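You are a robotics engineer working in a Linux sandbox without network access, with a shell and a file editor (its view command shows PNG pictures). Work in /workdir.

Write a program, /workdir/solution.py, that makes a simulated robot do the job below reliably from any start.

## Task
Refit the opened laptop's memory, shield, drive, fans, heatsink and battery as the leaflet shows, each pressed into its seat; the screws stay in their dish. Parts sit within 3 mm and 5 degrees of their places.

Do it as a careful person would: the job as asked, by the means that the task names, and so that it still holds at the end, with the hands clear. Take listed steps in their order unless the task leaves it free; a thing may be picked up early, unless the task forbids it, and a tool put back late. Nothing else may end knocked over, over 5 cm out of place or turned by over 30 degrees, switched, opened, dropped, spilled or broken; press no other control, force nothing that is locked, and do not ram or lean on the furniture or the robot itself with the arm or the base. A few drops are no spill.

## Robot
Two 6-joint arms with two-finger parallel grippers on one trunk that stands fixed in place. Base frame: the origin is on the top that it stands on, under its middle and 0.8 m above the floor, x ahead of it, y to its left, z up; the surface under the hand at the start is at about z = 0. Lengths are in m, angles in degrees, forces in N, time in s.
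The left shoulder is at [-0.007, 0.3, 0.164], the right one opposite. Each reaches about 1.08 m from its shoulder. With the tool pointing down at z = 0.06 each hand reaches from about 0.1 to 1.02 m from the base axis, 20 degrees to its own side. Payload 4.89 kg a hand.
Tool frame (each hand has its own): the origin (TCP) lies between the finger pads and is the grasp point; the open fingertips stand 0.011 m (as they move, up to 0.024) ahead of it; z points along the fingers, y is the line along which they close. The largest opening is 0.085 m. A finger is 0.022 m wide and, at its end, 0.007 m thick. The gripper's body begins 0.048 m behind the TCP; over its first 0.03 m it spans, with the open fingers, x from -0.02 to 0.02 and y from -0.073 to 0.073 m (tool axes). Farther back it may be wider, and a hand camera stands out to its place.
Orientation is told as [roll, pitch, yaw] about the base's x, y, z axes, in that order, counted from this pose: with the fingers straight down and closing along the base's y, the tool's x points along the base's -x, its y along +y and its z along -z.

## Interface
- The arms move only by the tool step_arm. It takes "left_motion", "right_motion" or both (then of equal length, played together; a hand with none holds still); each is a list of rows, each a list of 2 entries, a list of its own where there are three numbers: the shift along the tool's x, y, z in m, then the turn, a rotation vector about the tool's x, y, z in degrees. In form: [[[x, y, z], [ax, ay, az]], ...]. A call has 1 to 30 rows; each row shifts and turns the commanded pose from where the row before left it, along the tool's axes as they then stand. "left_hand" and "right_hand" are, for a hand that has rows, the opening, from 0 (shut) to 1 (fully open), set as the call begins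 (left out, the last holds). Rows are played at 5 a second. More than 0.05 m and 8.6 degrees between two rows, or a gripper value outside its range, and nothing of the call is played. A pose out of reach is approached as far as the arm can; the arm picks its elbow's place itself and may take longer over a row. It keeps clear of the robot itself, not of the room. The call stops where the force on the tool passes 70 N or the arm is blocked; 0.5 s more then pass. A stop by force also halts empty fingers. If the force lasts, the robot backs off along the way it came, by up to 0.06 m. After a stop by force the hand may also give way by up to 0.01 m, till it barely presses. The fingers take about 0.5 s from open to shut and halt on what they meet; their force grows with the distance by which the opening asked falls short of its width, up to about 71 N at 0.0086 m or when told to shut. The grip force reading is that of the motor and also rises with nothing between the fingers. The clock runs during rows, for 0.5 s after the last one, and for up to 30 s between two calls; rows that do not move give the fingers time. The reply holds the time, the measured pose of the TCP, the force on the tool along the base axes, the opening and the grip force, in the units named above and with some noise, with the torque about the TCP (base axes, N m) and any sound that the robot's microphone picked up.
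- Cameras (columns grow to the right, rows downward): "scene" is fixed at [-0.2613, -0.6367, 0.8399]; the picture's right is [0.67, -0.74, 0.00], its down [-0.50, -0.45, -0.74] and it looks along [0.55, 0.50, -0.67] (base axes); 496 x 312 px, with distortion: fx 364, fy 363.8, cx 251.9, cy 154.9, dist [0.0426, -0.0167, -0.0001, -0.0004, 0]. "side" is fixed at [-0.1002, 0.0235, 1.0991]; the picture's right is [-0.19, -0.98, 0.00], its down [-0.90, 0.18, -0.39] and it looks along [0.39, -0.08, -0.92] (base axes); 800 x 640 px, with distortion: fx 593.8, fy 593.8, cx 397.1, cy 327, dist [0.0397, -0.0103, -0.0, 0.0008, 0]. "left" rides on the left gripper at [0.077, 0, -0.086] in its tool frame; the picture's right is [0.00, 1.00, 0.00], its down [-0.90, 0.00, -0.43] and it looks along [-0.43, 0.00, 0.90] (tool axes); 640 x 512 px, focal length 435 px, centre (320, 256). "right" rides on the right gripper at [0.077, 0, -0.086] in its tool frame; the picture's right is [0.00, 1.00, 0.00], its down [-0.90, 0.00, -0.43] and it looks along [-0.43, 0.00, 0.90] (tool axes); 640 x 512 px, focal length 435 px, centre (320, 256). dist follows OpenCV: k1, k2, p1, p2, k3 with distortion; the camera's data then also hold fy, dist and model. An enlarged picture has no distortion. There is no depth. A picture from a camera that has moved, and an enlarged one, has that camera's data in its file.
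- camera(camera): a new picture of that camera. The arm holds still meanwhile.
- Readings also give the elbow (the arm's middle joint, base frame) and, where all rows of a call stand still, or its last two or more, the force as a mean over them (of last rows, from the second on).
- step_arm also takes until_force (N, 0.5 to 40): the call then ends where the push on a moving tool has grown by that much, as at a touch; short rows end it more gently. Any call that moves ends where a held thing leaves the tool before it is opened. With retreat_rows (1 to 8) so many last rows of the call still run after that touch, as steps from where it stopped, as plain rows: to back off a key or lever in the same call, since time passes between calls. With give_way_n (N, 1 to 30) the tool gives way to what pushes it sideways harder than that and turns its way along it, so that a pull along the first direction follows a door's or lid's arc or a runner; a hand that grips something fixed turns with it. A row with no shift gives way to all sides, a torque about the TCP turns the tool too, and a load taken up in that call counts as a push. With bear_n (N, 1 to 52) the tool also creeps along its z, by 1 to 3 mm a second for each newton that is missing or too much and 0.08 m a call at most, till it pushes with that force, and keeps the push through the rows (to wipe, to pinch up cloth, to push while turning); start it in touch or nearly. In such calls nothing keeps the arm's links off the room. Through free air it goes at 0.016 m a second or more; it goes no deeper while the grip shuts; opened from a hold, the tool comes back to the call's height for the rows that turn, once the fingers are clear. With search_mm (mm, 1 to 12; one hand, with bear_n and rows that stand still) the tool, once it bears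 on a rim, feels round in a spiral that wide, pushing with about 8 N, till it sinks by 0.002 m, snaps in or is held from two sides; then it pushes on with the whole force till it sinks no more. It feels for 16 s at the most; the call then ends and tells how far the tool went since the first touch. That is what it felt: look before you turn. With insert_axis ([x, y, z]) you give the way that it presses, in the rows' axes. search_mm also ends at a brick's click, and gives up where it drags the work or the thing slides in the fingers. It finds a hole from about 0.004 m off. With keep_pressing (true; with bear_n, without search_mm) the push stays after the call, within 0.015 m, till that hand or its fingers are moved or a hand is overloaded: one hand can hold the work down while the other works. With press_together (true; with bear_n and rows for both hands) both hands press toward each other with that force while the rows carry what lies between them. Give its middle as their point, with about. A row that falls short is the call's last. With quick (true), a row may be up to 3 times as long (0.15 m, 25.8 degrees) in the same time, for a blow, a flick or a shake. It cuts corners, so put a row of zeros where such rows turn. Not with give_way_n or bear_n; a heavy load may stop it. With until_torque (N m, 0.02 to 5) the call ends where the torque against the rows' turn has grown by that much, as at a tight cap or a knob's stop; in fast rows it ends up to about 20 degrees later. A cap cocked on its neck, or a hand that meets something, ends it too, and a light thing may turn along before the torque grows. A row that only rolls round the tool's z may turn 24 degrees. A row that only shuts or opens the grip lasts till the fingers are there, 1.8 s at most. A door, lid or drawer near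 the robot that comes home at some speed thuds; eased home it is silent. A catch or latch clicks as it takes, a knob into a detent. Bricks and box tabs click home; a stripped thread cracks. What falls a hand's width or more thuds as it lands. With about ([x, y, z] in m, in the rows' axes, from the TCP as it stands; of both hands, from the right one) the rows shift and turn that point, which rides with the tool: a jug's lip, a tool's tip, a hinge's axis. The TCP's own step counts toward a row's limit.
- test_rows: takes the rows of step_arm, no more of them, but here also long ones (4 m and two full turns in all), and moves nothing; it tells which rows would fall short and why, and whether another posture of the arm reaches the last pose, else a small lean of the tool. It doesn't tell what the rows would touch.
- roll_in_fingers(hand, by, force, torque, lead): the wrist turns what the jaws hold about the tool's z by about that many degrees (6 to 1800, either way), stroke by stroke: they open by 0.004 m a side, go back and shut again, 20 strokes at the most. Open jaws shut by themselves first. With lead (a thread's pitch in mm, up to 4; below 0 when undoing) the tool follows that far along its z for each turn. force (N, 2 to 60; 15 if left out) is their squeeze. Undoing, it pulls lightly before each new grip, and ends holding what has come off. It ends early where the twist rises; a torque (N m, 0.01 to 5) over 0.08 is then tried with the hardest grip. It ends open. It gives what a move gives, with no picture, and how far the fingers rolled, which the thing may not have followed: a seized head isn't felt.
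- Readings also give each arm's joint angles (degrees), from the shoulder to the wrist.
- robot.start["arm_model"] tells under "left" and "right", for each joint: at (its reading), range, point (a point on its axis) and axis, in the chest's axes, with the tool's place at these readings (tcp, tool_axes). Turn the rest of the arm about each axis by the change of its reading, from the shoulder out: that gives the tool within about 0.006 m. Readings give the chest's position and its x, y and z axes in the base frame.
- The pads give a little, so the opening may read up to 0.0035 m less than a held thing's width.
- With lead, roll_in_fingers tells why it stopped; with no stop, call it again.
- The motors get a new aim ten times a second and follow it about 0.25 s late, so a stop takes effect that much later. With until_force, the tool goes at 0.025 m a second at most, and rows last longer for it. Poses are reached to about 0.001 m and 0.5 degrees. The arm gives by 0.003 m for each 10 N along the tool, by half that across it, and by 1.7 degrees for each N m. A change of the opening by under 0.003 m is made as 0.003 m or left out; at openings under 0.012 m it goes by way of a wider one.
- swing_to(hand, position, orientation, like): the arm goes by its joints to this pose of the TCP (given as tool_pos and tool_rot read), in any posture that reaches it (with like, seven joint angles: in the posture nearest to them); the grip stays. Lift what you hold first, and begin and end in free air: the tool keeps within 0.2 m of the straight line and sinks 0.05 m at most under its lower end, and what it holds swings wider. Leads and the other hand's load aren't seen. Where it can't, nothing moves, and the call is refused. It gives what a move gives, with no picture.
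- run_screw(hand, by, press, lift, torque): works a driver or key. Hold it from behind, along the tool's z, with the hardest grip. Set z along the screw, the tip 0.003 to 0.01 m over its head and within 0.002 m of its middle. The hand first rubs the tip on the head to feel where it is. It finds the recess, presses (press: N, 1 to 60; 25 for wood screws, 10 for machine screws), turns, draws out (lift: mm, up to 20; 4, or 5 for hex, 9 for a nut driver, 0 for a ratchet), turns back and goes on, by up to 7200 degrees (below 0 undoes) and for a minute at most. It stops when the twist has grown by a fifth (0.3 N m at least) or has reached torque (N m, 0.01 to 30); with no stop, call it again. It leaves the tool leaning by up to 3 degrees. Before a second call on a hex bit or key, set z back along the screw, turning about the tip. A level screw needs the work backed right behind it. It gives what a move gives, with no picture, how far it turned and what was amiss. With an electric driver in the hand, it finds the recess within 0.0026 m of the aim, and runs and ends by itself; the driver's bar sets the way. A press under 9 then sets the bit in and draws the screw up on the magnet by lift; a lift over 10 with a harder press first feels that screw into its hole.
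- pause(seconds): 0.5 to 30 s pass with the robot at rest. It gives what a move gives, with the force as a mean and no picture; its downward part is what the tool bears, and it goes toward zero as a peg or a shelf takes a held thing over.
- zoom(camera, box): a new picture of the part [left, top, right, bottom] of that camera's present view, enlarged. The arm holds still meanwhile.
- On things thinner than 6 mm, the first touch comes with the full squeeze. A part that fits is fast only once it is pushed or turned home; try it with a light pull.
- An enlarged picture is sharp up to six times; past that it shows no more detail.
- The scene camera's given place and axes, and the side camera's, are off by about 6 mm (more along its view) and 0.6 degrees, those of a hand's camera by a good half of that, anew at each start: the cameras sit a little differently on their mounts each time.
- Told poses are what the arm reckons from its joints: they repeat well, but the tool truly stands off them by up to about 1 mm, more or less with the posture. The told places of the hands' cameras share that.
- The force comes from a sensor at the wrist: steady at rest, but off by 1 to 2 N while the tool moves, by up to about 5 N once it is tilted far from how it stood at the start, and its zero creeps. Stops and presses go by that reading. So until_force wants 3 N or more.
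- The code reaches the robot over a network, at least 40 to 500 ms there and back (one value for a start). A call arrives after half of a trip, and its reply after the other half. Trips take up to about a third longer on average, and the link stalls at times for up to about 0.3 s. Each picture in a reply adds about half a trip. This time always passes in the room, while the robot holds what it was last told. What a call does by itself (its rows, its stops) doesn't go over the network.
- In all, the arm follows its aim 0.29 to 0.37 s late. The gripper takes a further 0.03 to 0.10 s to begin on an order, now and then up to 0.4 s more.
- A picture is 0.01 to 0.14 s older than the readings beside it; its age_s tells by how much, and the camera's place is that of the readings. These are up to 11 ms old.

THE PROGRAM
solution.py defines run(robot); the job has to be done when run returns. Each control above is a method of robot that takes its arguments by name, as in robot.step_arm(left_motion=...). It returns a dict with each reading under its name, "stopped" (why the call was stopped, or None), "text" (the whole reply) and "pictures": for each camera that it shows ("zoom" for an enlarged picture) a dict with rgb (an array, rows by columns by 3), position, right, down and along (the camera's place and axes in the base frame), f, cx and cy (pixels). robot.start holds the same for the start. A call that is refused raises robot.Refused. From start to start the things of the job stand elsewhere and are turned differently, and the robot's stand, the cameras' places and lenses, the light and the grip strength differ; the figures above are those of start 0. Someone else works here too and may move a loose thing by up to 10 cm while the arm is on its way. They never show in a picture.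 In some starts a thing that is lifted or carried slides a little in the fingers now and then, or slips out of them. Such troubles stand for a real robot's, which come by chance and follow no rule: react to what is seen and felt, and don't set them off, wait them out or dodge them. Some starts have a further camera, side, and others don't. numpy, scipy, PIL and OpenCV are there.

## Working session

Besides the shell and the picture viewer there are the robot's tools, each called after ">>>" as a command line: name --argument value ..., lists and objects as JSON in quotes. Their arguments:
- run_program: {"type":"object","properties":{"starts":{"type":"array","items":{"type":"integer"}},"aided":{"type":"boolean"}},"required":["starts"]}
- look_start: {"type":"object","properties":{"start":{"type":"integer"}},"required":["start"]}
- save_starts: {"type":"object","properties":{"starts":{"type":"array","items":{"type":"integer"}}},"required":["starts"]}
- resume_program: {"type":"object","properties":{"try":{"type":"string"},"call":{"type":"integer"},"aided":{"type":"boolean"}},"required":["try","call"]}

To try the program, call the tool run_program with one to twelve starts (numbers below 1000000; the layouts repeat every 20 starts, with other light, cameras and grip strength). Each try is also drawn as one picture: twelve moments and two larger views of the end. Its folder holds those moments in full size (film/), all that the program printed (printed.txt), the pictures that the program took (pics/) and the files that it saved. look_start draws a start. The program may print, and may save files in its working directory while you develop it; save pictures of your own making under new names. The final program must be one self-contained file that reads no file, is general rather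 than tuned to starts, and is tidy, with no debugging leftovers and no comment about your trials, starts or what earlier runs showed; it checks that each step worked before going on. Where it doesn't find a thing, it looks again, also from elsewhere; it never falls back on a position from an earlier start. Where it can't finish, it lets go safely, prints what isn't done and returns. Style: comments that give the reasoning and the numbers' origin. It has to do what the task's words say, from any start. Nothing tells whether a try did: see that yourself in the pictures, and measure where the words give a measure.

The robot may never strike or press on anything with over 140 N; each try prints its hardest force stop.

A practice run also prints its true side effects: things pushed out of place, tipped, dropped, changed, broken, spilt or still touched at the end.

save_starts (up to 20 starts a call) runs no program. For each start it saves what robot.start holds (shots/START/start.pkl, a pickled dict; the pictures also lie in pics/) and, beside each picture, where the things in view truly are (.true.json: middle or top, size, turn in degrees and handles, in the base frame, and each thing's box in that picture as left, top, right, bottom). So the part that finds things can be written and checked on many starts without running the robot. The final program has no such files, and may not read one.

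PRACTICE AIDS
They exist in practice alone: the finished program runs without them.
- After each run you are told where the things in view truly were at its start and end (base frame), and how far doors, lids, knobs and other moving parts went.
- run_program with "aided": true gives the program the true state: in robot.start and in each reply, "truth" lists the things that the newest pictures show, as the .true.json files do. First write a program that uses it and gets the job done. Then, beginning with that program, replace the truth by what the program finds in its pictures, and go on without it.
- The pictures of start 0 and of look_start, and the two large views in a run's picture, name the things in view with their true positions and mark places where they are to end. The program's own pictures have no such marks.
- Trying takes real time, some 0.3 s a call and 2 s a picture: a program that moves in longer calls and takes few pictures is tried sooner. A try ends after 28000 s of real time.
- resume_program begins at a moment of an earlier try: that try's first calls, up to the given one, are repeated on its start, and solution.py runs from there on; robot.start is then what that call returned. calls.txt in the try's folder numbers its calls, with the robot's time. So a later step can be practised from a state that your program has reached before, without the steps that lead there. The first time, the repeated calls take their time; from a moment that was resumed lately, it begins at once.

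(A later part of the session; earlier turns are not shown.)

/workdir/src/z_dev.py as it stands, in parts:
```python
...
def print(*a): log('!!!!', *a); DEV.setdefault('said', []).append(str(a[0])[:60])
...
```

View /workdir/v/a.png

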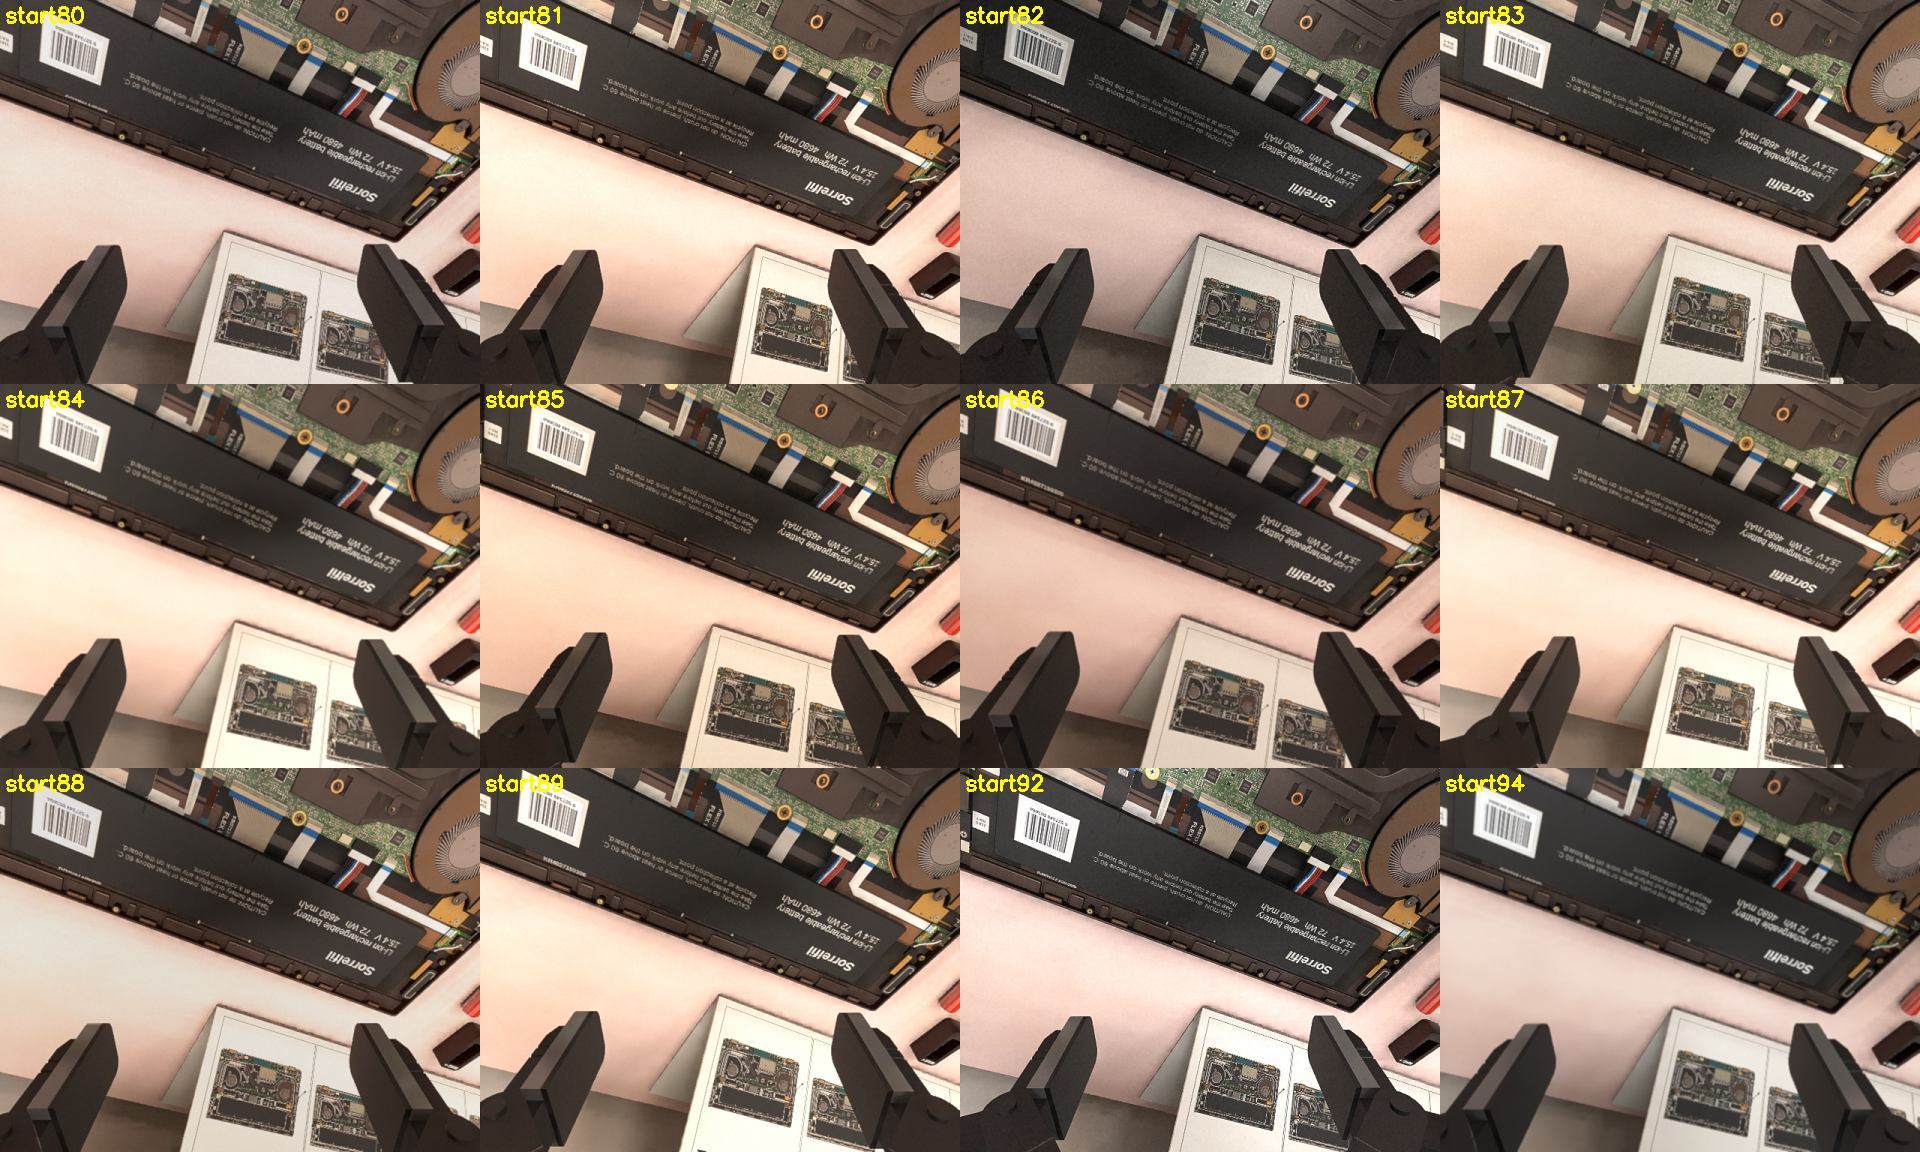

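View /workdir/runs/114_start80/film.png

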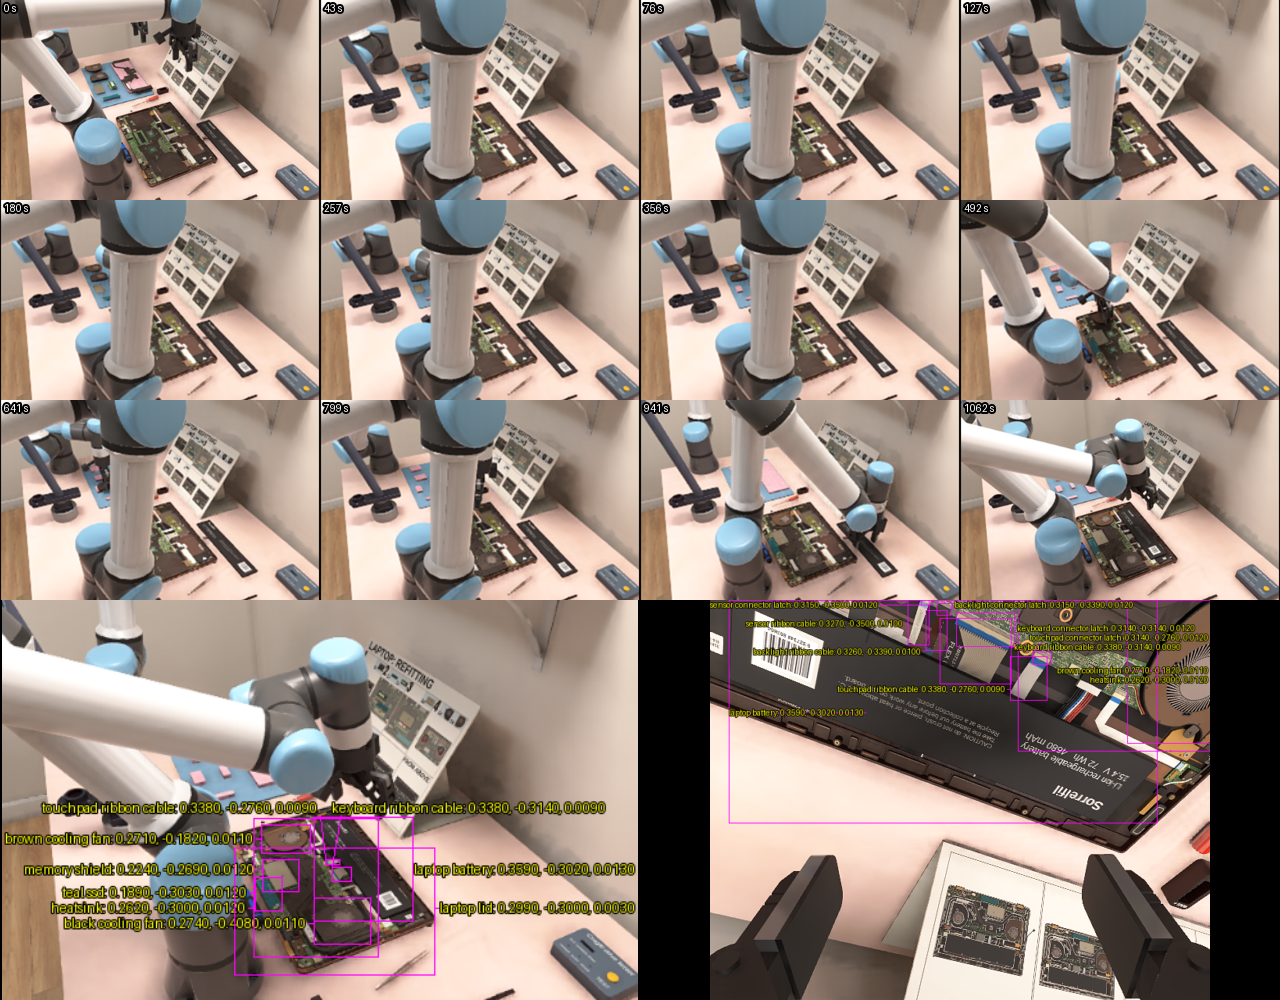

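>>> run_program --starts '[90,91,93,95,96,97,98,99]'

```text
start 90: the program ran to its end; ended at 1720 s after 706 calls; force stops 0; side effects: none; picture: runs/115_start90/film.png
truly, at the start (base frame, m): memory module middle [0.235, 0.12, 0.016], turned -90.0 degrees; memory shield middle [0.17, 0.12, 0.013], turned -90.0 degrees; teal ssd middle [0.203, 0.025, 0.016], turned 0.0 degrees; brown cooling fan middle [0.191, 0.317, 0.018], turned -90.0 degrees; black cooling fan middle [0.195, 0.227, 0.018], turned -90.0 degrees; heatsink middle [0.342, 0.181, 0.016], turned -90.0 degrees; laptop battery middle [0.474, -0.43, 0.005], turned -90.0 degrees; red antenna lead middle [0.362, -0.503, 0.045], turned to 150.0 degrees (shut 0.0, open 150.0); usb board ribbon cable middle [0.331, -0.38, 0.009], turned to -0.0 degrees (shut 0.0, open 50.0); sensor ribbon cable middle [0.327, -0.35, 0.01], turned to -0.0 degrees (shut 0.0, open 50.0); keyboard ribbon cable middle [0.338, -0.314, 0.009], turned to -0.0 degrees (shut 0.0, open 50.0); backlight ribbon cable middle [0.326, -0.339, 0.01], turned to -0.0 degrees (shut 0.0, open 50.0); usb board connector latch middle [0.314, -0.379, 0.012], turned to -0.0 degrees (shut 0.0, open 90.0); keyboard connector latch middle [0.314, -0.314, 0.012], turned to -0.0 degrees (shut 0.0, open 90.0); touchpad ribbon cable middle [0.338, -0.276, 0.009], turned to -0.0 degrees (shut 0.0, open 50.0); laptop lid middle [0.299, -0.3, 0.003], turned to -0.0 degrees (shut 0.0, open 135.0)
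truly, at the end (base frame, m): memory module middle [0.227, -0.269, 0.012], turned -89.0 degrees; memory shield middle [0.225, -0.269, 0.012], turned -89.0 degrees; teal ssd middle [0.189, -0.303, 0.012], turned -90.0 degrees; brown cooling fan middle [0.272, -0.183, 0.011], turned -91.0 degrees; black cooling fan middle [0.274, -0.408, 0.011], turned -89.0 degrees; heatsink middle [0.262, -0.3, 0.012], turned -90.0 degrees; laptop battery middle [0.359, -0.303, 0.013], turned -90.0 degrees; keyboard ribbon cable middle [0.338, -0.315, 0.009], turned to 0.0 degrees (shut 0.0, open 50.0); touchpad ribbon cable middle [0.338, -0.277, 0.009], turned to 0.0 degrees (shut 0.0, open 50.0); keyboard connector latch middle [0.314, -0.314, 0.012], turned to -0.0 degrees (shut 0.0, open 90.0); backlight ribbon cable middle [0.326, -0.34, 0.01], turned to -0.0 degrees (shut 0.0, open 50.0); touchpad connector latch middle [0.314, -0.277, 0.012], turned to -0.0 degrees (shut 0.0, open 90.0); backlight connector latch middle [0.315, -0.34, 0.012], turned to -0.0 degrees (shut 0.0, open 90.0); sensor ribbon cable middle [0.327, -0.35, 0.01], turned to 0.0 degrees (shut 0.0, open 50.0); sensor connector latch middle [0.315, -0.351, 0.012], turned to -0.0 degrees (shut 0.0, open 90.0); laptop lid middle [0.299, -0.3, 0.003], turned to -0.0 degrees (shut 0.0, open 135.0)
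truly, parts that move: red antenna lead turns from 0 (shut) to 150 (open) degrees: 150 at the start, 150 to 150 on the way, 150 at the end; usb board ribbon cable turns from 0 (shut) to 50 (open) degrees: -0 at the start, -0 to -0 on the way, -0 at the end; sensor ribbon cable turns from 0 (shut) to 50 (open) degrees: -0 at the start, -0 to -0 on the way, 0 at the end; keyboard ribbon cable turns from 0 (shut) to 50 (open) degrees: -0 at the start, -0 to -0 on the way, 0 at the end; backlight ribbon cable turns from 0 (shut) to 50 (open) degrees: -0 at the start, -0 to -0 on the way, -0 at the end; usb board connector latch turns from 0 (shut) to 90 (open) degrees: -0 at the start, -0 to -0 on the way, -0 at the end; keyboard connector latch turns from 0 (shut) to 90 (open) degrees: -0 at the start, -0 to -0 on the way, -0 at the end; touchpad ribbon cable turns from 0 (shut) to 50 (open) degrees: -0 at the start, -0 to -0 on the way, 0 at the end
brown fan: the brown fan is not between the fingers
battery: the fingers find no room beside the battery
All parts are refitted.

start 91: the program ran to its end; ended at 971 s after 494 calls; force stops 0; side effects: none; picture: runs/115_start91/film.png
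truly, at the start (base frame, m): memory module middle [0.228, 0.118, 0.016], turned -90.0 degrees; memory shield middle [0.163, 0.118, 0.013], turned -90.0 degrees; teal ssd middle [0.196, 0.023, 0.016], turned 0.0 degrees; brown cooling fan middle [0.185, 0.315, 0.018], turned -90.0 degrees; black cooling fan middle [0.188, 0.225, 0.018], turned -90.0 degrees; heatsink middle [0.336, 0.178, 0.016], turned -90.0 degrees; laptop battery middle [0.474, -0.43, 0.005], turned -90.0 degrees; red antenna lead middle [0.362, -0.503, 0.045], turned to 150.0 degrees (shut 0.0, open 150.0); keyboard ribbon cable middle [0.338, -0.314, 0.009], turned to -0.0 degrees (shut 0.0, open 50.0); sensor ribbon cable middle [0.327, -0.35, 0.01], turned to -0.0 degrees (shut 0.0, open 50.0); backlight ribbon cable middle [0.326, -0.339, 0.01], turned to -0.0 degrees (shut 0.0, open 50.0); usb board ribbon cable middle [0.331, -0.38, 0.009], turned to -0.0 degrees (shut 0.0, open 50.0); touchpad ribbon cable middle [0.338, -0.276, 0.009], turned to -0.0 degrees (shut 0.0, open 50.0); keyboard connector latch middle [0.314, -0.314, 0.012], turned to -0.0 degrees (shut 0.0, open 90.0); laptop leaflet middle [0.581, -0.032, 0.133], turned -89.0 degrees; laptop lid middle [0.299, -0.3, 0.003], turned to -0.0 degrees (shut 0.0, open 135.0)
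truly, at the end (base frame, m): memory module middle [0.227, -0.269, 0.012], turned -91.0 degrees; memory shield middle [0.224, -0.269, 0.012], turned -90.0 degrees; teal ssd middle [0.189, -0.303, 0.012], turned -90.0 degrees; brown cooling fan middle [0.271, -0.182, 0.011], turned -90.0 degrees; black cooling fan middle [0.274, -0.408, 0.011], turned -90.0 degrees; heatsink middle [0.262, -0.3, 0.012], turned -90.0 degrees; laptop battery middle [0.359, -0.302, 0.013], turned -90.0 degrees; keyboard ribbon cable middle [0.338, -0.314, 0.009], turned to 0.0 degrees (shut 0.0, open 50.0); touchpad ribbon cable middle [0.338, -0.276, 0.009], turned to -0.0 degrees (shut 0.0, open 50.0); keyboard connector latch middle [0.315, -0.314, 0.012], turned to -0.0 degrees (shut 0.0, open 90.0); backlight ribbon cable middle [0.326, -0.339, 0.01], turned to -0.0 degrees (shut 0.0, open 50.0); touchpad connector latch middle [0.314, -0.276, 0.012], turned to -0.0 degrees (shut 0.0, open 90.0); backlight connector latch middle [0.315, -0.339, 0.012], turned to -0.0 degrees (shut 0.0, open 90.0); sensor ribbon cable middle [0.327, -0.35, 0.01], turned to -0.0 degrees (shut 0.0, open 50.0); sensor connector latch middle [0.315, -0.35, 0.012], turned to -0.0 degrees (shut 0.0, open 90.0); laptop lid middle [0.299, -0.3, 0.003], turned to -0.0 degrees (shut 0.0, open 135.0)
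truly, parts that move: red antenna lead turns from 0 (shut) to 150 (open) degrees: 150 at the start, 150 to 150 on the way, 150 at the end; keyboard ribbon cable turns from 0 (shut) to 50 (open) degrees: -0 at the start, -0 to -0 on the way, 0 at the end; sensor ribbon cable turns from 0 (shut) to 50 (open) degrees: -0 at the start, -0 to -0 on the way, -0 at the end; backlight ribbon cable turns from 0 (shut) to 50 (open) degrees: -0 at the start, -0 to -0 on the way, -0 at the end; usb board ribbon cable turns from 0 (shut) to 50 (open) degrees: -0 at the start, -0 to -0 on the way, 0 at the end; touchpad ribbon cable turns from 0 (shut) to 50 (open) degrees: -0 at the start, -0 to -0 on the way, -0 at the end; keyboard connector latch turns from 0 (shut) to 90 (open) degrees: -0 at the start, -0 to -0 on the way, -0 at the end; laptop lid turns from 0 (shut) to 135 (open) degrees: -0 at the start, -0 to -0 on the way, -0 at the end
brown fan: the brown fan is not between the fingers
brown fan: the brown fan is not between the fingers
brown fan: the brown fan is not between the fingers
All parts are refitted.

start 93: the program ran to its end; ended at 981 s after 470 calls; force stops 0; side effects: none; picture: runs/115_start93/film.png
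truly, at the start (base frame, m): memory module middle [0.235, 0.12, 0.016], turned -90.0 degrees; memory shield middle [0.17, 0.12, 0.013], turned -90.0 degrees; teal ssd middle [0.203, 0.025, 0.016], turned 0.0 degrees; brown cooling fan middle [0.191, 0.317, 0.018], turned -90.0 degrees; black cooling fan middle [0.195, 0.227, 0.018], turned -90.0 degrees; heatsink middle [0.342, 0.181, 0.016], turned -90.0 degrees; laptop battery middle [0.474, -0.43, 0.005], turned -90.0 degrees; touchpad ribbon cable middle [0.338, -0.276, 0.009], turned to -0.0 degrees (shut 0.0, open 50.0); touchpad connector latch middle [0.314, -0.276, 0.012], turned to -0.0 degrees (shut 0.0, open 90.0); audio board ribbon cable middle [0.325, -0.217, 0.01], turned to -0.0 degrees (shut 0.0, open 50.0); audio board connector latch middle [0.314, -0.218, 0.012], turned to -0.0 degrees (shut 0.0, open 90.0); keyboard ribbon cable middle [0.338, -0.314, 0.009], turned to -0.0 degrees (shut 0.0, open 50.0); keyboard connector latch middle [0.314, -0.314, 0.012], turned to -0.0 degrees (shut 0.0, open 90.0); backlight ribbon cable middle [0.326, -0.339, 0.01], turned to -0.0 degrees (shut 0.0, open 50.0); backlight connector latch middle [0.315, -0.339, 0.012], turned to -0.0 degrees (shut 0.0, open 90.0); sensor ribbon cable middle [0.327, -0.35, 0.01], turned to -0.0 degrees (shut 0.0, open 50.0)
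truly, at the end (base frame, m): memory module middle [0.227, -0.269, 0.012], turned -91.0 degrees; memory shield middle [0.224, -0.269, 0.012], turned -90.0 degrees; teal ssd middle [0.189, -0.304, 0.012], turned -90.0 degrees; brown cooling fan middle [0.271, -0.183, 0.011], turned -91.0 degrees; black cooling fan middle [0.274, -0.408, 0.011], turned -90.0 degrees; heatsink middle [0.262, -0.3, 0.012], turned -90.0 degrees; laptop battery middle [0.359, -0.302, 0.013], turned -90.0 degrees; keyboard ribbon cable middle [0.338, -0.314, 0.009], turned to 0.0 degrees (shut 0.0, open 50.0); touchpad ribbon cable middle [0.337, -0.277, 0.009], turned to 0.0 degrees (shut 0.0, open 50.0); keyboard connector latch middle [0.314, -0.314, 0.012], turned to -0.0 degrees (shut 0.0, open 90.0); backlight ribbon cable middle [0.326, -0.34, 0.01], turned to -0.0 degrees (shut 0.0, open 50.0); touchpad connector latch middle [0.314, -0.277, 0.012], turned to -0.0 degrees (shut 0.0, open 90.0); backlight connector latch middle [0.315, -0.34, 0.012], turned to -0.0 degrees (shut 0.0, open 90.0); sensor ribbon cable middle [0.327, -0.35, 0.01], turned to -0.0 degrees (shut 0.0, open 50.0); laptop lid middle [0.299, -0.3, 0.003], turned to -0.0 degrees (shut 0.0, open 135.0); opened laptop middle [0.298, -0.3, 0.012], turned -90.0 degrees
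truly, parts that move: touchpad ribbon cable turns from 0 (shut) to 50 (open) degrees: -0 at the start, -0 to -0 on the way, 0 at the end; touchpad connector latch turns from 0 (shut) to 90 (open) degrees: -0 at the start, -0 to -0 on the way, -0 at the end; audio board ribbon cable turns from 0 (shut) to 50 (open) degrees: -0 at the start, -0 to -0 on the way, -0 at the end; audio board connector latch turns from 0 (shut) to 90 (open) degrees: -0 at the start, -0 to -0 on the way, -0 at the end; keyboard ribbon cable turns from 0 (shut) to 50 (open) degrees: -0 at the start, -0 to -0 on the way, 0 at the end; keyboard connector latch turns from 0 (shut) to 90 (open) degrees: -0 at the start, -0 to -0 on the way, -0 at the end; backlight ribbon cable turns from 0 (shut) to 50 (open) degrees: -0 at the start, -0 to -0 on the way, -0 at the end; backlight connector latch turns from 0 (shut) to 90 (open) degrees: -0 at the start, -0 to -0 on the way, -0 at the end
All parts are refitted.

start 95: the program ran to its end; ended at 984 s after 533 calls; force stops 0; side effects: none; picture: runs/115_start95/film.png
truly, at the start (base frame, m): memory module middle [0.235, 0.12, 0.016], turned -90.0 degrees; memory shield middle [0.17, 0.12, 0.013], turned -90.0 degrees; teal ssd middle [0.203, 0.025, 0.016], turned 0.0 degrees; brown cooling fan middle [0.191, 0.317, 0.018], turned -90.0 degrees; black cooling fan middle [0.195, 0.227, 0.018], turned -90.0 degrees; heatsink middle [0.342, 0.181, 0.016], turned -90.0 degrees; laptop battery middle [0.476, -0.419, 0.005], turned -89.0 degrees; touchpad ribbon cable middle [0.338, -0.276, 0.009], turned to -0.0 degrees (shut 0.0, open 50.0); touchpad connector latch middle [0.314, -0.276, 0.012], turned to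 -0.0 degrees (shut 0.0, open 90.0); keyboard ribbon cable middle [0.338, -0.314, 0.009], turned to -0.0 degrees (shut 0.0, open 50.0); audio board ribbon cable middle [0.325, -0.217, 0.01], turned to -0.0 degrees (shut 0.0, open 50.0); keyboard connector latch middle [0.314, -0.314, 0.012], turned to -0.0 degrees (shut 0.0, open 90.0); audio board connector latch middle [0.314, -0.218, 0.012], turned to -0.0 degrees (shut 0.0, open 90.0); backlight ribbon cable middle [0.326, -0.339, 0.01], turned to -0.0 degrees (shut 0.0, open 50.0); backlight connector latch middle [0.315, -0.339, 0.012], turned to -0.0 degrees (shut 0.0, open 90.0); sensor ribbon cable middle [0.327, -0.35, 0.01], turned to -0.0 degrees (shut 0.0, open 50.0)
truly, at the end (base frame, m): memory module middle [0.227, -0.269, 0.012], turned -89.0 degrees; memory shield middle [0.224, -0.269, 0.012], turned -89.0 degrees; teal ssd middle [0.189, -0.303, 0.012], turned -90.0 degrees; brown cooling fan middle [0.271, -0.182, 0.011], turned -90.0 degrees; black cooling fan middle [0.274, -0.408, 0.011], turned -90.0 degrees; heatsink middle [0.262, -0.3, 0.012], turned -90.0 degrees; laptop battery middle [0.359, -0.302, 0.013], turned -90.0 degrees; keyboard ribbon cable middle [0.338, -0.314, 0.009], turned to -0.0 degrees (shut 0.0, open 50.0); touchpad ribbon cable middle [0.338, -0.276, 0.009], turned to -0.0 degrees (shut 0.0, open 50.0); keyboard connector latch middle [0.315, -0.314, 0.012], turned to -0.0 degrees (shut 0.0, open 90.0); backlight ribbon cable middle [0.326, -0.339, 0.01], turned to -0.0 degrees (shut 0.0, open 50.0); touchpad connector latch middle [0.314, -0.276, 0.012], turned to -0.0 degrees (shut 0.0, open 90.0); backlight connector latch middle [0.315, -0.339, 0.012], turned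 to -0.0 degrees (shut 0.0, open 90.0); sensor ribbon cable middle [0.327, -0.35, 0.01], turned to -0.0 degrees (shut 0.0, open 50.0); sensor connector latch middle [0.315, -0.35, 0.012], turned to -0.0 degrees (shut 0.0, open 90.0); laptop lid middle [0.299, -0.3, 0.003], turned to -0.0 degrees (shut 0.0, open 135.0)
truly, parts that move: touchpad ribbon cable turns from 0 (shut) to 50 (open) degrees: -0 at the start, -0 to -0 on the way, -0 at the end; touchpad connector latch turns from 0 (shut) to 90 (open) degrees: -0 at the start, -0 to -0 on the way, -0 at the end; keyboard ribbon cable turns from 0 (shut) to 50 (open) degrees: -0 at the start, -0 to -0 on the way, -0 at the end; audio board ribbon cable turns from 0 (shut) to 50 (open) degrees: -0 at the start, -0 to -0 on the way, -0 at the end; keyboard connector latch turns from 0 (shut) to 90 (open) degrees: -0 at the start, -0 to -0 on the way, -0 at the end; audio board connector latch turns from 0 (shut) to 90 (open) degrees: -0 at the start, -0 to -0 on the way, -0 at the end; backlight ribbon cable turns from 0 (shut) to 50 (open) degrees: -0 at the start, -0 to -0 on the way, -0 at the end; backlight connector latch turns from 0 (shut) to 90 (open) degrees: -0 at the start, -0 to -0 on the way, -0 at the end
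memory: the memory is not between the fingers
memory: the fingers find no room beside the memory
memory: the fingers find no room beside the memory
black fan: the black fan is not between the fingers
All parts are refitted.

start 96: the program ran to its end; ended at 1242 s after 624 calls; force stops 0; side effects: none; picture: runs/115_start96/film.png
truly, at the start (base frame, m): memory module middle [0.228, 0.132, 0.016], turned -91.0 degrees; memory shield middle [0.163, 0.133, 0.013], turned -91.0 degrees; teal ssd middle [0.195, 0.037, 0.016], turned -1.0 degrees; brown cooling fan middle [0.187, 0.329, 0.018], turned -91.0 degrees; black cooling fan middle [0.19, 0.239, 0.018], turned -91.0 degrees; heatsink middle [0.336, 0.191, 0.016], turned -91.0 degrees; laptop battery middle [0.552, -0.442, 0.003], turned 119.0 degrees; bit magnetiser middle [0.435, -0.021, 0.01], turned -90.0 degrees; red screwdriver middle [0.33, -0.062, 0.007], turned 98.0 degrees; laptop leaflet middle [0.585, -0.05, 0.133], turned -90.0 degrees; touchpad ribbon cable middle [0.338, -0.276, 0.009], turned to -0.0 degrees (shut 0.0, open 50.0); touchpad connector latch middle [0.314, -0.276, 0.012], turned to -0.0 degrees (shut 0.0, open 90.0); keyboard ribbon cable middle [0.338, -0.314, 0.009], turned to -0.0 degrees (shut 0.0, open 50.0); audio board ribbon cable middle [0.325, -0.217, 0.01], turned to -0.0 degrees (shut 0.0, open 50.0); audio board connector latch middle [0.314, -0.218, 0.012], turned to -0.0 degrees (shut 0.0, open 90.0); keyboard connector latch middle [0.314, -0.314, 0.012], turned to -0.0 degrees (shut 0.0, open 90.0)
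truly, at the end (base frame, m): memory module middle [0.227, -0.273, 0.012], turned -90.0 degrees; memory shield middle [0.224, -0.273, 0.012], turned -90.0 degrees; teal ssd middle [0.188, -0.307, 0.012], turned -90.0 degrees; brown cooling fan middle [0.272, -0.187, 0.011], turned -91.0 degrees; black cooling fan middle [0.273, -0.412, 0.011], turned -89.0 degrees; heatsink middle [0.262, -0.304, 0.012], turned -90.0 degrees; laptop battery middle [0.359, -0.307, 0.013], turned -91.0 degrees; keyboard ribbon cable middle [0.337, -0.319, 0.009], turned to 0.0 degrees (shut 0.0, open 50.0); touchpad ribbon cable middle [0.337, -0.282, 0.009], turned to -0.0 degrees (shut 0.0, open 50.0); keyboard connector latch middle [0.314, -0.319, 0.012], turned to -0.0 degrees (shut 0.0, open 90.0); backlight ribbon cable middle [0.326, -0.344, 0.01], turned to -0.0 degrees (shut 0.0, open 50.0); touchpad connector latch middle [0.314, -0.281, 0.012], turned to -0.0 degrees (shut 0.0, open 90.0); backlight connector latch middle [0.314, -0.344, 0.012], turned to -0.0 degrees (shut 0.0, open 90.0); sensor ribbon cable middle [0.326, -0.355, 0.01], turned to -0.0 degrees (shut 0.0, open 50.0); sensor connector latch middle [0.314, -0.355, 0.012], turned to -0.0 degrees (shut 0.0, open 90.0); laptop lid middle [0.299, -0.305, 0.003], turned to -0.0 degrees (shut 0.0, open 135.0)
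truly, parts that move: touchpad ribbon cable turns from 0 (shut) to 50 (open) degrees: -0 at the start, -0 to -0 on the way, -0 at the end; touchpad connector latch turns from 0 (shut) to 90 (open) degrees: -0 at the start, -0 to -0 on the way, -0 at the end; keyboard ribbon cable turns from 0 (shut) to 50 (open) degrees: -0 at the start, -0 to -0 on the way, 0 at the end; audio board ribbon cable turns from 0 (shut) to 50 (open) degrees: -0 at the start, -0 to -0 on the way, 0 at the end; audio board connector latch turns from 0 (shut) to 90 (open) degrees: -0 at the start, -0 to -0 on the way, -0 at the end; keyboard connector latch turns from 0 (shut) to 90 (open) degrees: -0 at the start, -0 to -0 on the way, -0 at the end; white antenna lead turns from 0 (shut) to 150 (open) degrees: 0 at the start, 0 to 0 on the way, 0 at the end; backlight connector latch turns from 0 (shut) to 90 (open) degrees: -0 at the start, -0 to -0 on the way, -0 at the end
black fan: the black fan is not between the fingers
black fan: the black fan is not between the fingers
All parts are refitted.

start 97: the program ran to its end; ended at 1277 s after 519 calls; force stops 0; side effects: none; picture: runs/115_start97/film.png
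truly, at the start (base frame, m): memory module middle [0.235, 0.12, 0.016], turned -90.0 degrees; memory shield middle [0.17, 0.12, 0.013], turned -90.0 degrees; teal ssd middle [0.203, 0.025, 0.016], turned 0.0 degrees; brown cooling fan middle [0.191, 0.317, 0.018], turned -90.0 degrees; black cooling fan middle [0.195, 0.227, 0.018], turned -90.0 degrees; heatsink middle [0.342, 0.181, 0.016], turned -90.0 degrees; laptop battery middle [0.474, -0.43, 0.005], turned -90.0 degrees; keyboard ribbon cable middle [0.338, -0.314, 0.009], turned to -0.0 degrees (shut 0.0, open 50.0); touchpad ribbon cable middle [0.338, -0.276, 0.009], turned to -0.0 degrees (shut 0.0, open 50.0); backlight ribbon cable middle [0.326, -0.339, 0.01], turned to -0.0 degrees (shut 0.0, open 50.0); sensor ribbon cable middle [0.327, -0.35, 0.01], turned to -0.0 degrees (shut 0.0, open 50.0); usb board ribbon cable middle [0.331, -0.38, 0.009], turned to -0.0 degrees (shut 0.0, open 50.0); keyboard connector latch middle [0.314, -0.314, 0.012], turned to -0.0 degrees (shut 0.0, open 90.0); red antenna lead middle [0.362, -0.503, 0.045], turned to 150.0 degrees (shut 0.0, open 150.0); laptop leaflet middle [0.583, -0.034, 0.133], turned -92.0 degrees; laptop lid middle [0.299, -0.3, 0.003], turned to -0.0 degrees (shut 0.0, open 135.0)
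truly, at the end (base frame, m): memory module middle [0.225, -0.277, 0.012], turned -90.0 degrees; memory shield middle [0.223, -0.277, 0.012], turned -90.0 degrees; teal ssd middle [0.187, -0.311, 0.012], turned -90.0 degrees; brown cooling fan middle [0.271, -0.191, 0.011], turned -92.0 degrees; black cooling fan middle [0.272, -0.416, 0.011], turned -89.0 degrees; heatsink middle [0.26, -0.308, 0.012], turned -90.0 degrees; laptop battery middle [0.358, -0.311, 0.013], turned -90.0 degrees; keyboard ribbon cable middle [0.336, -0.323, 0.009], turned to -0.0 degrees (shut 0.0, open 50.0); touchpad ribbon cable middle [0.336, -0.286, 0.009], turned to -0.0 degrees (shut 0.0, open 50.0); keyboard connector latch middle [0.313, -0.323, 0.012], turned to -0.0 degrees (shut 0.0, open 90.0); backlight ribbon cable middle [0.324, -0.348, 0.01], turned to -0.0 degrees (shut 0.0, open 50.0); touchpad connector latch middle [0.313, -0.285, 0.012], turned to -0.0 degrees (shut 0.0, open 90.0); backlight connector latch middle [0.313, -0.348, 0.012], turned to -0.0 degrees (shut 0.0, open 90.0); sensor ribbon cable middle [0.325, -0.359, 0.01], turned to 0.0 degrees (shut 0.0, open 50.0); sensor connector latch middle [0.313, -0.359, 0.012], turned to -0.0 degrees (shut 0.0, open 90.0); laptop lid middle [0.298, -0.309, 0.003], turned to -0.0 degrees (shut 0.0, open 135.0)
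truly, parts that move: keyboard ribbon cable turns from 0 (shut) to 50 (open) degrees: -0 at the start, -0 to -0 on the way, -0 at the end; touchpad ribbon cable turns from 0 (shut) to 50 (open) degrees: -0 at the start, -0 to -0 on the way, -0 at the end; backlight ribbon cable turns from 0 (shut) to 50 (open) degrees: -0 at the start, -0 to -0 on the way, -0 at the end; sensor ribbon cable turns from 0 (shut) to 50 (open) degrees: -0 at the start, -0 to -0 on the way, 0 at the end; usb board ribbon cable turns from 0 (shut) to 50 (open) degrees: -0 at the start, -0 to -0 on the way, 0 at the end; keyboard connector latch turns from 0 (shut) to 90 (open) degrees: -0 at the start, -0 to -0 on the way, -0 at the end; red antenna lead turns from 0 (shut) to 150 (open) degrees: 150 at the start, 150 to 150 on the way, 150 at the end; laptop lid turns from 0 (shut) to 135 (open) degrees: -0 at the start, -0 to -0 on the way, -0 at the end
All parts are refitted.

start 98: the program ran to its end; ended at 1056 s after 558 calls; force stops 0; side effects: none; picture: runs/115_start98/film.png
truly, at the start (base frame, m): memory module middle [0.227, 0.735, 0.016], turned -92.0 degrees; memory shield middle [0.162, 0.738, 0.013], turned -92.0 degrees; teal ssd middle [0.191, 0.642, 0.016], turned -2.0 degrees; brown cooling fan middle [0.19, 0.934, 0.018], turned -92.0 degrees; black cooling fan middle [0.191, 0.843, 0.018], turned -92.0 degrees; heatsink middle [0.336, 0.792, 0.016], turned -92.0 degrees; laptop battery middle [0.474, 0.17, 0.005], turned -90.0 degrees; red antenna lead middle [0.363, 0.097, 0.045], turned to 150.0 degrees (shut 0.0, open 150.0); test button middle [0.584, -0.093, 0.026], slid to -0.0 (shut 0.0, open 0.002); nylon spudger middle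 [0.38, -0.035, 0.003], turned 87.0 degrees; drive tester middle [0.59, -0.06, 0.012], turned -90.0 degrees; blue memory module middle [0.385, -0.13, 0.001], turned -95.0 degrees; tweezers leg middle [0.313, 0.057, 0.004], turned to -0.0 degrees (shut 0.0, open 3.0); steel tweezers middle [0.323, 0.063, 0.005], turned -90.0 degrees; laptop parts rest middle [0.259, 0.789, 0.008], turned -92.0 degrees; black ssd middle [0.33, -0.13, 0.001], turned -82.0 degrees
truly, at the end (base frame, m): memory module middle [0.227, 0.331, 0.012], turned -89.0 degrees; memory shield middle [0.224, 0.331, 0.012], turned -90.0 degrees; teal ssd middle [0.189, 0.297, 0.012], turned -90.0 degrees; brown cooling fan middle [0.271, 0.417, 0.011], turned -91.0 degrees; black cooling fan middle [0.274, 0.192, 0.011], turned -90.0 degrees; heatsink middle [0.262, 0.3, 0.012], turned -90.0 degrees; laptop battery middle [0.359, 0.298, 0.013], turned -90.0 degrees; keyboard ribbon cable middle [0.338, 0.286, 0.009], turned to -0.0 degrees (shut 0.0, open 50.0); touchpad ribbon cable middle [0.338, 0.324, 0.009], turned to -0.0 degrees (shut 0.0, open 50.0); keyboard connector latch middle [0.315, 0.286, 0.012], turned to -0.0 degrees (shut 0.0, open 90.0); backlight ribbon cable middle [0.326, 0.261, 0.01], turned to -0.0 degrees (shut 0.0, open 50.0); touchpad connector latch middle [0.314, 0.324, 0.012], turned to -0.0 degrees (shut 0.0, open 90.0); backlight connector latch middle [0.315, 0.261, 0.012], turned to -0.0 degrees (shut 0.0, open 90.0); sensor ribbon cable middle [0.327, 0.25, 0.01], turned to -0.0 degrees (shut 0.0, open 50.0); sensor connector latch middle [0.315, 0.25, 0.012], turned to -0.0 degrees (shut 0.0, open 90.0); laptop lid middle [0.299, 0.3, 0.003], turned to -0.0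 degrees (shut 0.0, open 135.0)
truly, parts that move: red antenna lead turns from 0 (shut) to 150 (open) degrees: 150 at the start, 150 to 150 on the way, 150 at the end; test button slides from 0 (shut) to 2 (open) mm: -0 at the start, -0 to -0 on the way, -0 at the end; tweezers leg turns from 0 (shut) to 3 (open) degrees: -0 at the start, -0 to -0 on the way, -0 at the end; left fan wheel turns from 0 (shut) to 360 (open) degrees: 0 at the start, -0.3 to 0 on the way, -0.3 at the end; right fan wheel turns from 0 (shut) to 360 (open) degrees: -0 at the start, -0.1 to 1 on the way, 0.9 at the end; syringe plunger slides from 0 (shut) to 30 (open) mm: 0 at the start, 0 to 0 on the way, 0 at the end; usb board ribbon cable turns from 0 (shut) to 50 (open) degrees: -0 at the start, -0 to -0 on the way, 0 at the end; spray pump head slides from 0 (shut) to 6 (open) mm: -0 at the start, -0 to -0 on the way, -0 at the end
battery: the battery is not where it was
All parts are refitted.

start 99: the program ran to its end; ended at 949 s after 513 calls; force stops 0; side effects: none; picture: runs/115_start99/film.png
truly, at the start (base frame, m): memory module middle [0.235, 0.12, 0.016], turned -90.0 degrees; memory shield middle [0.17, 0.12, 0.013], turned -90.0 degrees; teal ssd middle [0.203, 0.025, 0.016], turned 0.0 degrees; brown cooling fan middle [0.191, 0.317, 0.018], turned -90.0 degrees; black cooling fan middle [0.195, 0.227, 0.018], turned -90.0 degrees; heatsink middle [0.342, 0.181, 0.016], turned -90.0 degrees; laptop battery middle [0.477, -0.434, 0.005], turned -90.0 degrees; bit magnetiser middle [0.435, -0.021, 0.01], turned -90.0 degrees; red screwdriver middle [0.33, -0.062, 0.007], turned 98.0 degrees; laptop parts rest middle [0.265,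 0.175, 0.008], turned -90.0 degrees; laptop leaflet middle [0.58, -0.052, 0.133], turned -89.0 degrees; touchpad ribbon cable middle [0.338, -0.276, 0.009], turned to -0.0 degrees (shut 0.0, open 50.0); touchpad connector latch middle [0.314, -0.276, 0.012], turned to -0.0 degrees (shut 0.0, open 90.0); keyboard ribbon cable middle [0.338, -0.314, 0.009], turned to -0.0 degrees (shut 0.0, open 50.0); keyboard connector latch middle [0.314, -0.314, 0.012], turned to -0.0 degrees (shut 0.0, open 90.0); audio board ribbon cable middle [0.325, -0.217, 0.01], turned to -0.0 degrees (shut 0.0, open 50.0)
truly, at the end (base frame, m): memory module middle [0.227, -0.269, 0.012], turned -89.0 degrees; memory shield middle [0.224, -0.269, 0.012], turned -90.0 degrees; teal ssd middle [0.189, -0.303, 0.012], turned -90.0 degrees; brown cooling fan middle [0.271, -0.183, 0.011], turned -91.0 degrees; black cooling fan middle [0.274, -0.408, 0.011], turned -89.0 degrees; heatsink middle [0.262, -0.3, 0.012], turned -90.0 degrees; laptop battery middle [0.359, -0.302, 0.013], turned -90.0 degrees; keyboard ribbon cable middle [0.338, -0.314, 0.009], turned to 0.0 degrees (shut 0.0, open 50.0); touchpad ribbon cable middle [0.338, -0.276, 0.009], turned to 0.0 degrees (shut 0.0, open 50.0); keyboard connector latch middle [0.315, -0.314, 0.012], turned to -0.0 degrees (shut 0.0, open 90.0); backlight ribbon cable middle [0.326, -0.339, 0.01], turned to -0.0 degrees (shut 0.0, open 50.0); touchpad connector latch middle [0.314, -0.276, 0.012], turned to -0.0 degrees (shut 0.0, open 90.0); backlight connector latch middle [0.315, -0.339, 0.012], turned to -0.0 degrees (shut 0.0, open 90.0); sensor ribbon cable middle [0.327, -0.35, 0.01], turned to -0.0 degrees (shut 0.0, open 50.0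); sensor connector latch middle [0.315, -0.35, 0.012], turned to -0.0 degrees (shut 0.0, open 90.0); laptop lid middle [0.299, -0.3, 0.003], turned to -0.0 degrees (shut 0.0, open 135.0)
truly, parts that move: touchpad ribbon cable turns from 0 (shut) to 50 (open) degrees: -0 at the start, -0 to -0 on the way, 0 at the end; touchpad connector latch turns from 0 (shut) to 90 (open) degrees: -0 at the start, -0 to -0 on the way, -0 at the end; keyboard ribbon cable turns from 0 (shut) to 50 (open) degrees: -0 at the start, -0 to -0 on the way, 0 at the end; keyboard connector latch turns from 0 (shut) to 90 (open) degrees: -0 at the start, -0 to -0 on the way, -0 at the end; audio board ribbon cable turns from 0 (shut) to 50 (open) degrees: -0 at the start, -0 to -0 on the way, -0 at the end; right fan wheel turns from 0 (shut) to 360 (open) degrees: -0 at the start, -1.4 to -0 on the way, -0.7 at the end; audio board connector latch turns from 0 (shut) to 90 (open) degrees: -0 at the start, -0 to -0 on the way, -0 at the end; backlight connector latch turns from 0 (shut) to 90 (open) degrees: -0 at the start, -0 to -0 on the way, -0 at the end
brown fan: the brown fan is not between the fingers
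brown fan: the fingers find no room beside the brown fan
All parts are refitted.
```

```bash
cd /workdir && python3 - <<'EOF'
import cv2,json
im=cv2.imread('start0/pics/000_left.png'); print(im.shape)
a=cv2.imread('shots/0/pics/000_side.png')[105:300,262:490]
cv2.imwrite('v/b.png',cv2.resize(a,None,fx=4,fy=4,interpolation=cv2.INTER_CUBIC))
EOF
ls pics | head; ls v | grep -i leaf
```

```text
(512, 640, 3)
```

View /workdir/v/b.png

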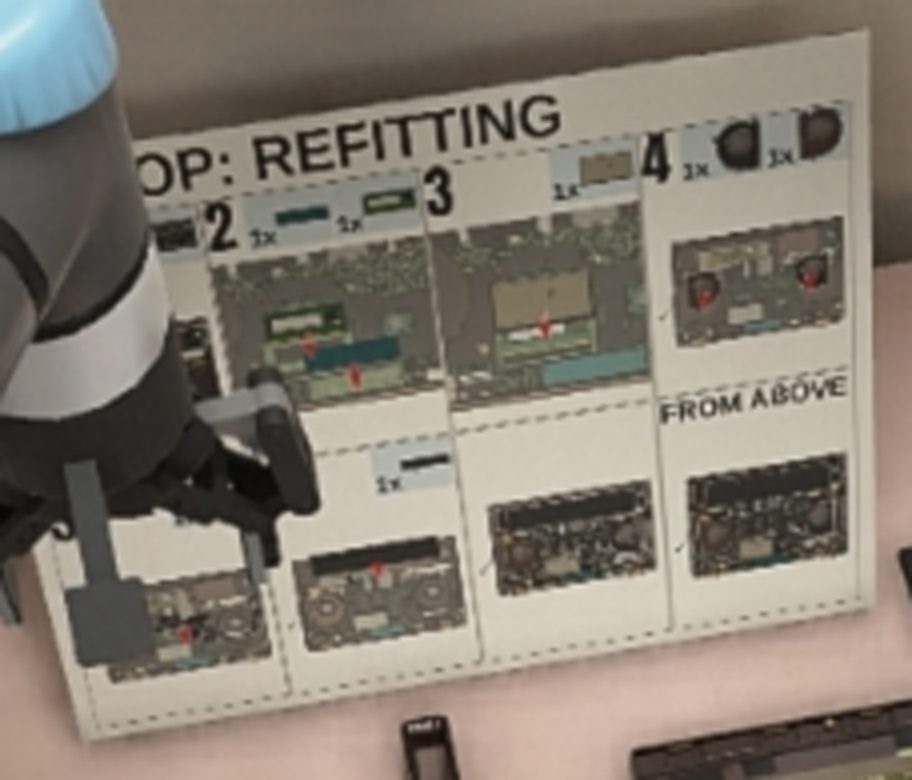

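```bash
cd /workdir && cmp solution.py runs/115_start90/solution.py && echo same; for k in "All parts are refitted" "not between the fingers" "does not show in the hand" "find no room" "load shifted" "not where it was"; do echo "$k: $(cat runs/11[45]_start*/printed.txt | grep -c "$k") times in $(grep -l "$k" runs/11[45]_start*/printed.txt | wc -l) tries"; done
python3 - <<'EOF'
import glob,cv2,numpy as np
ims=[]
for d in sorted(glob.glob('runs/115_start*')):
    im=cv2.resize(cv2.imread(sorted(glob.glob(d+'/film/*.png'))[-1]),(400,252),interpolation=cv2.INTER_AREA); cv2.putText(im,d[-7:],(5,22),0,0.7,(0,255,255),2); ims.append(im)
cv2.imwrite('v/a.png',np.vstack([np.hstack(ims[i:i+4]) for i in (0,4)]))
EOF
```

```text
same
All parts are refitted: 20 times in 20 tries
not between the fingers: 21 times in 10 tries
does not show in the hand: 2 times in 2 tries
find no room: 8 times in 7 tries
load shifted: 2 times in 1 tries
not where it was: 1 times in 1 tries
```

View /workdir/v/a.png

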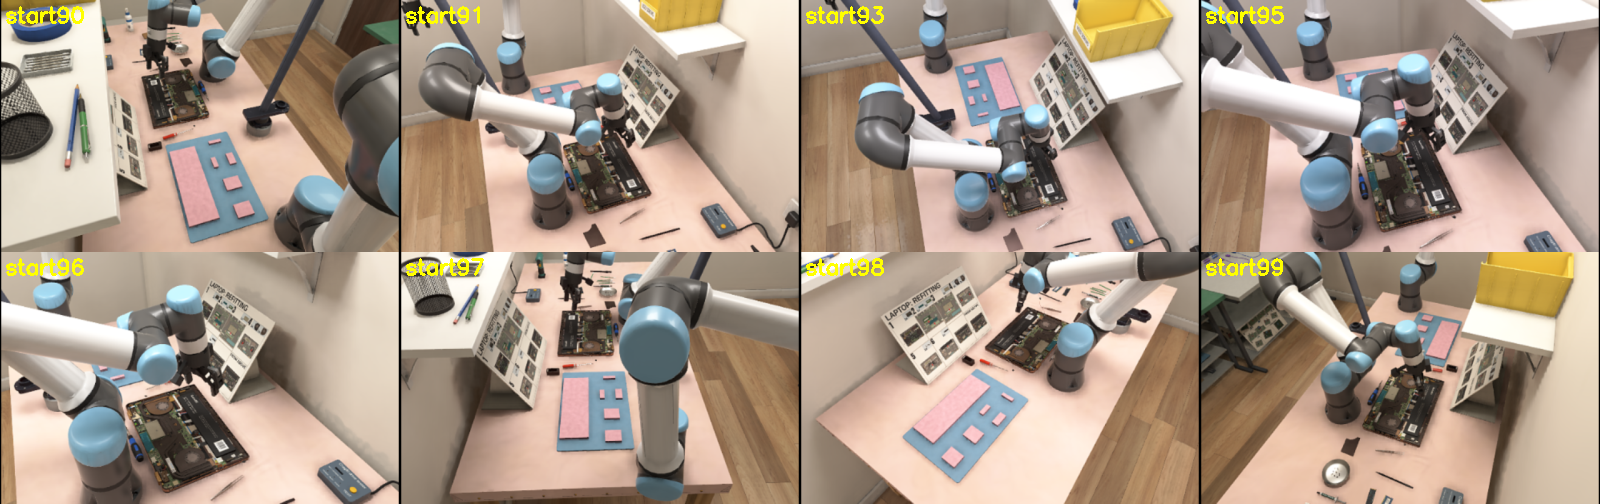

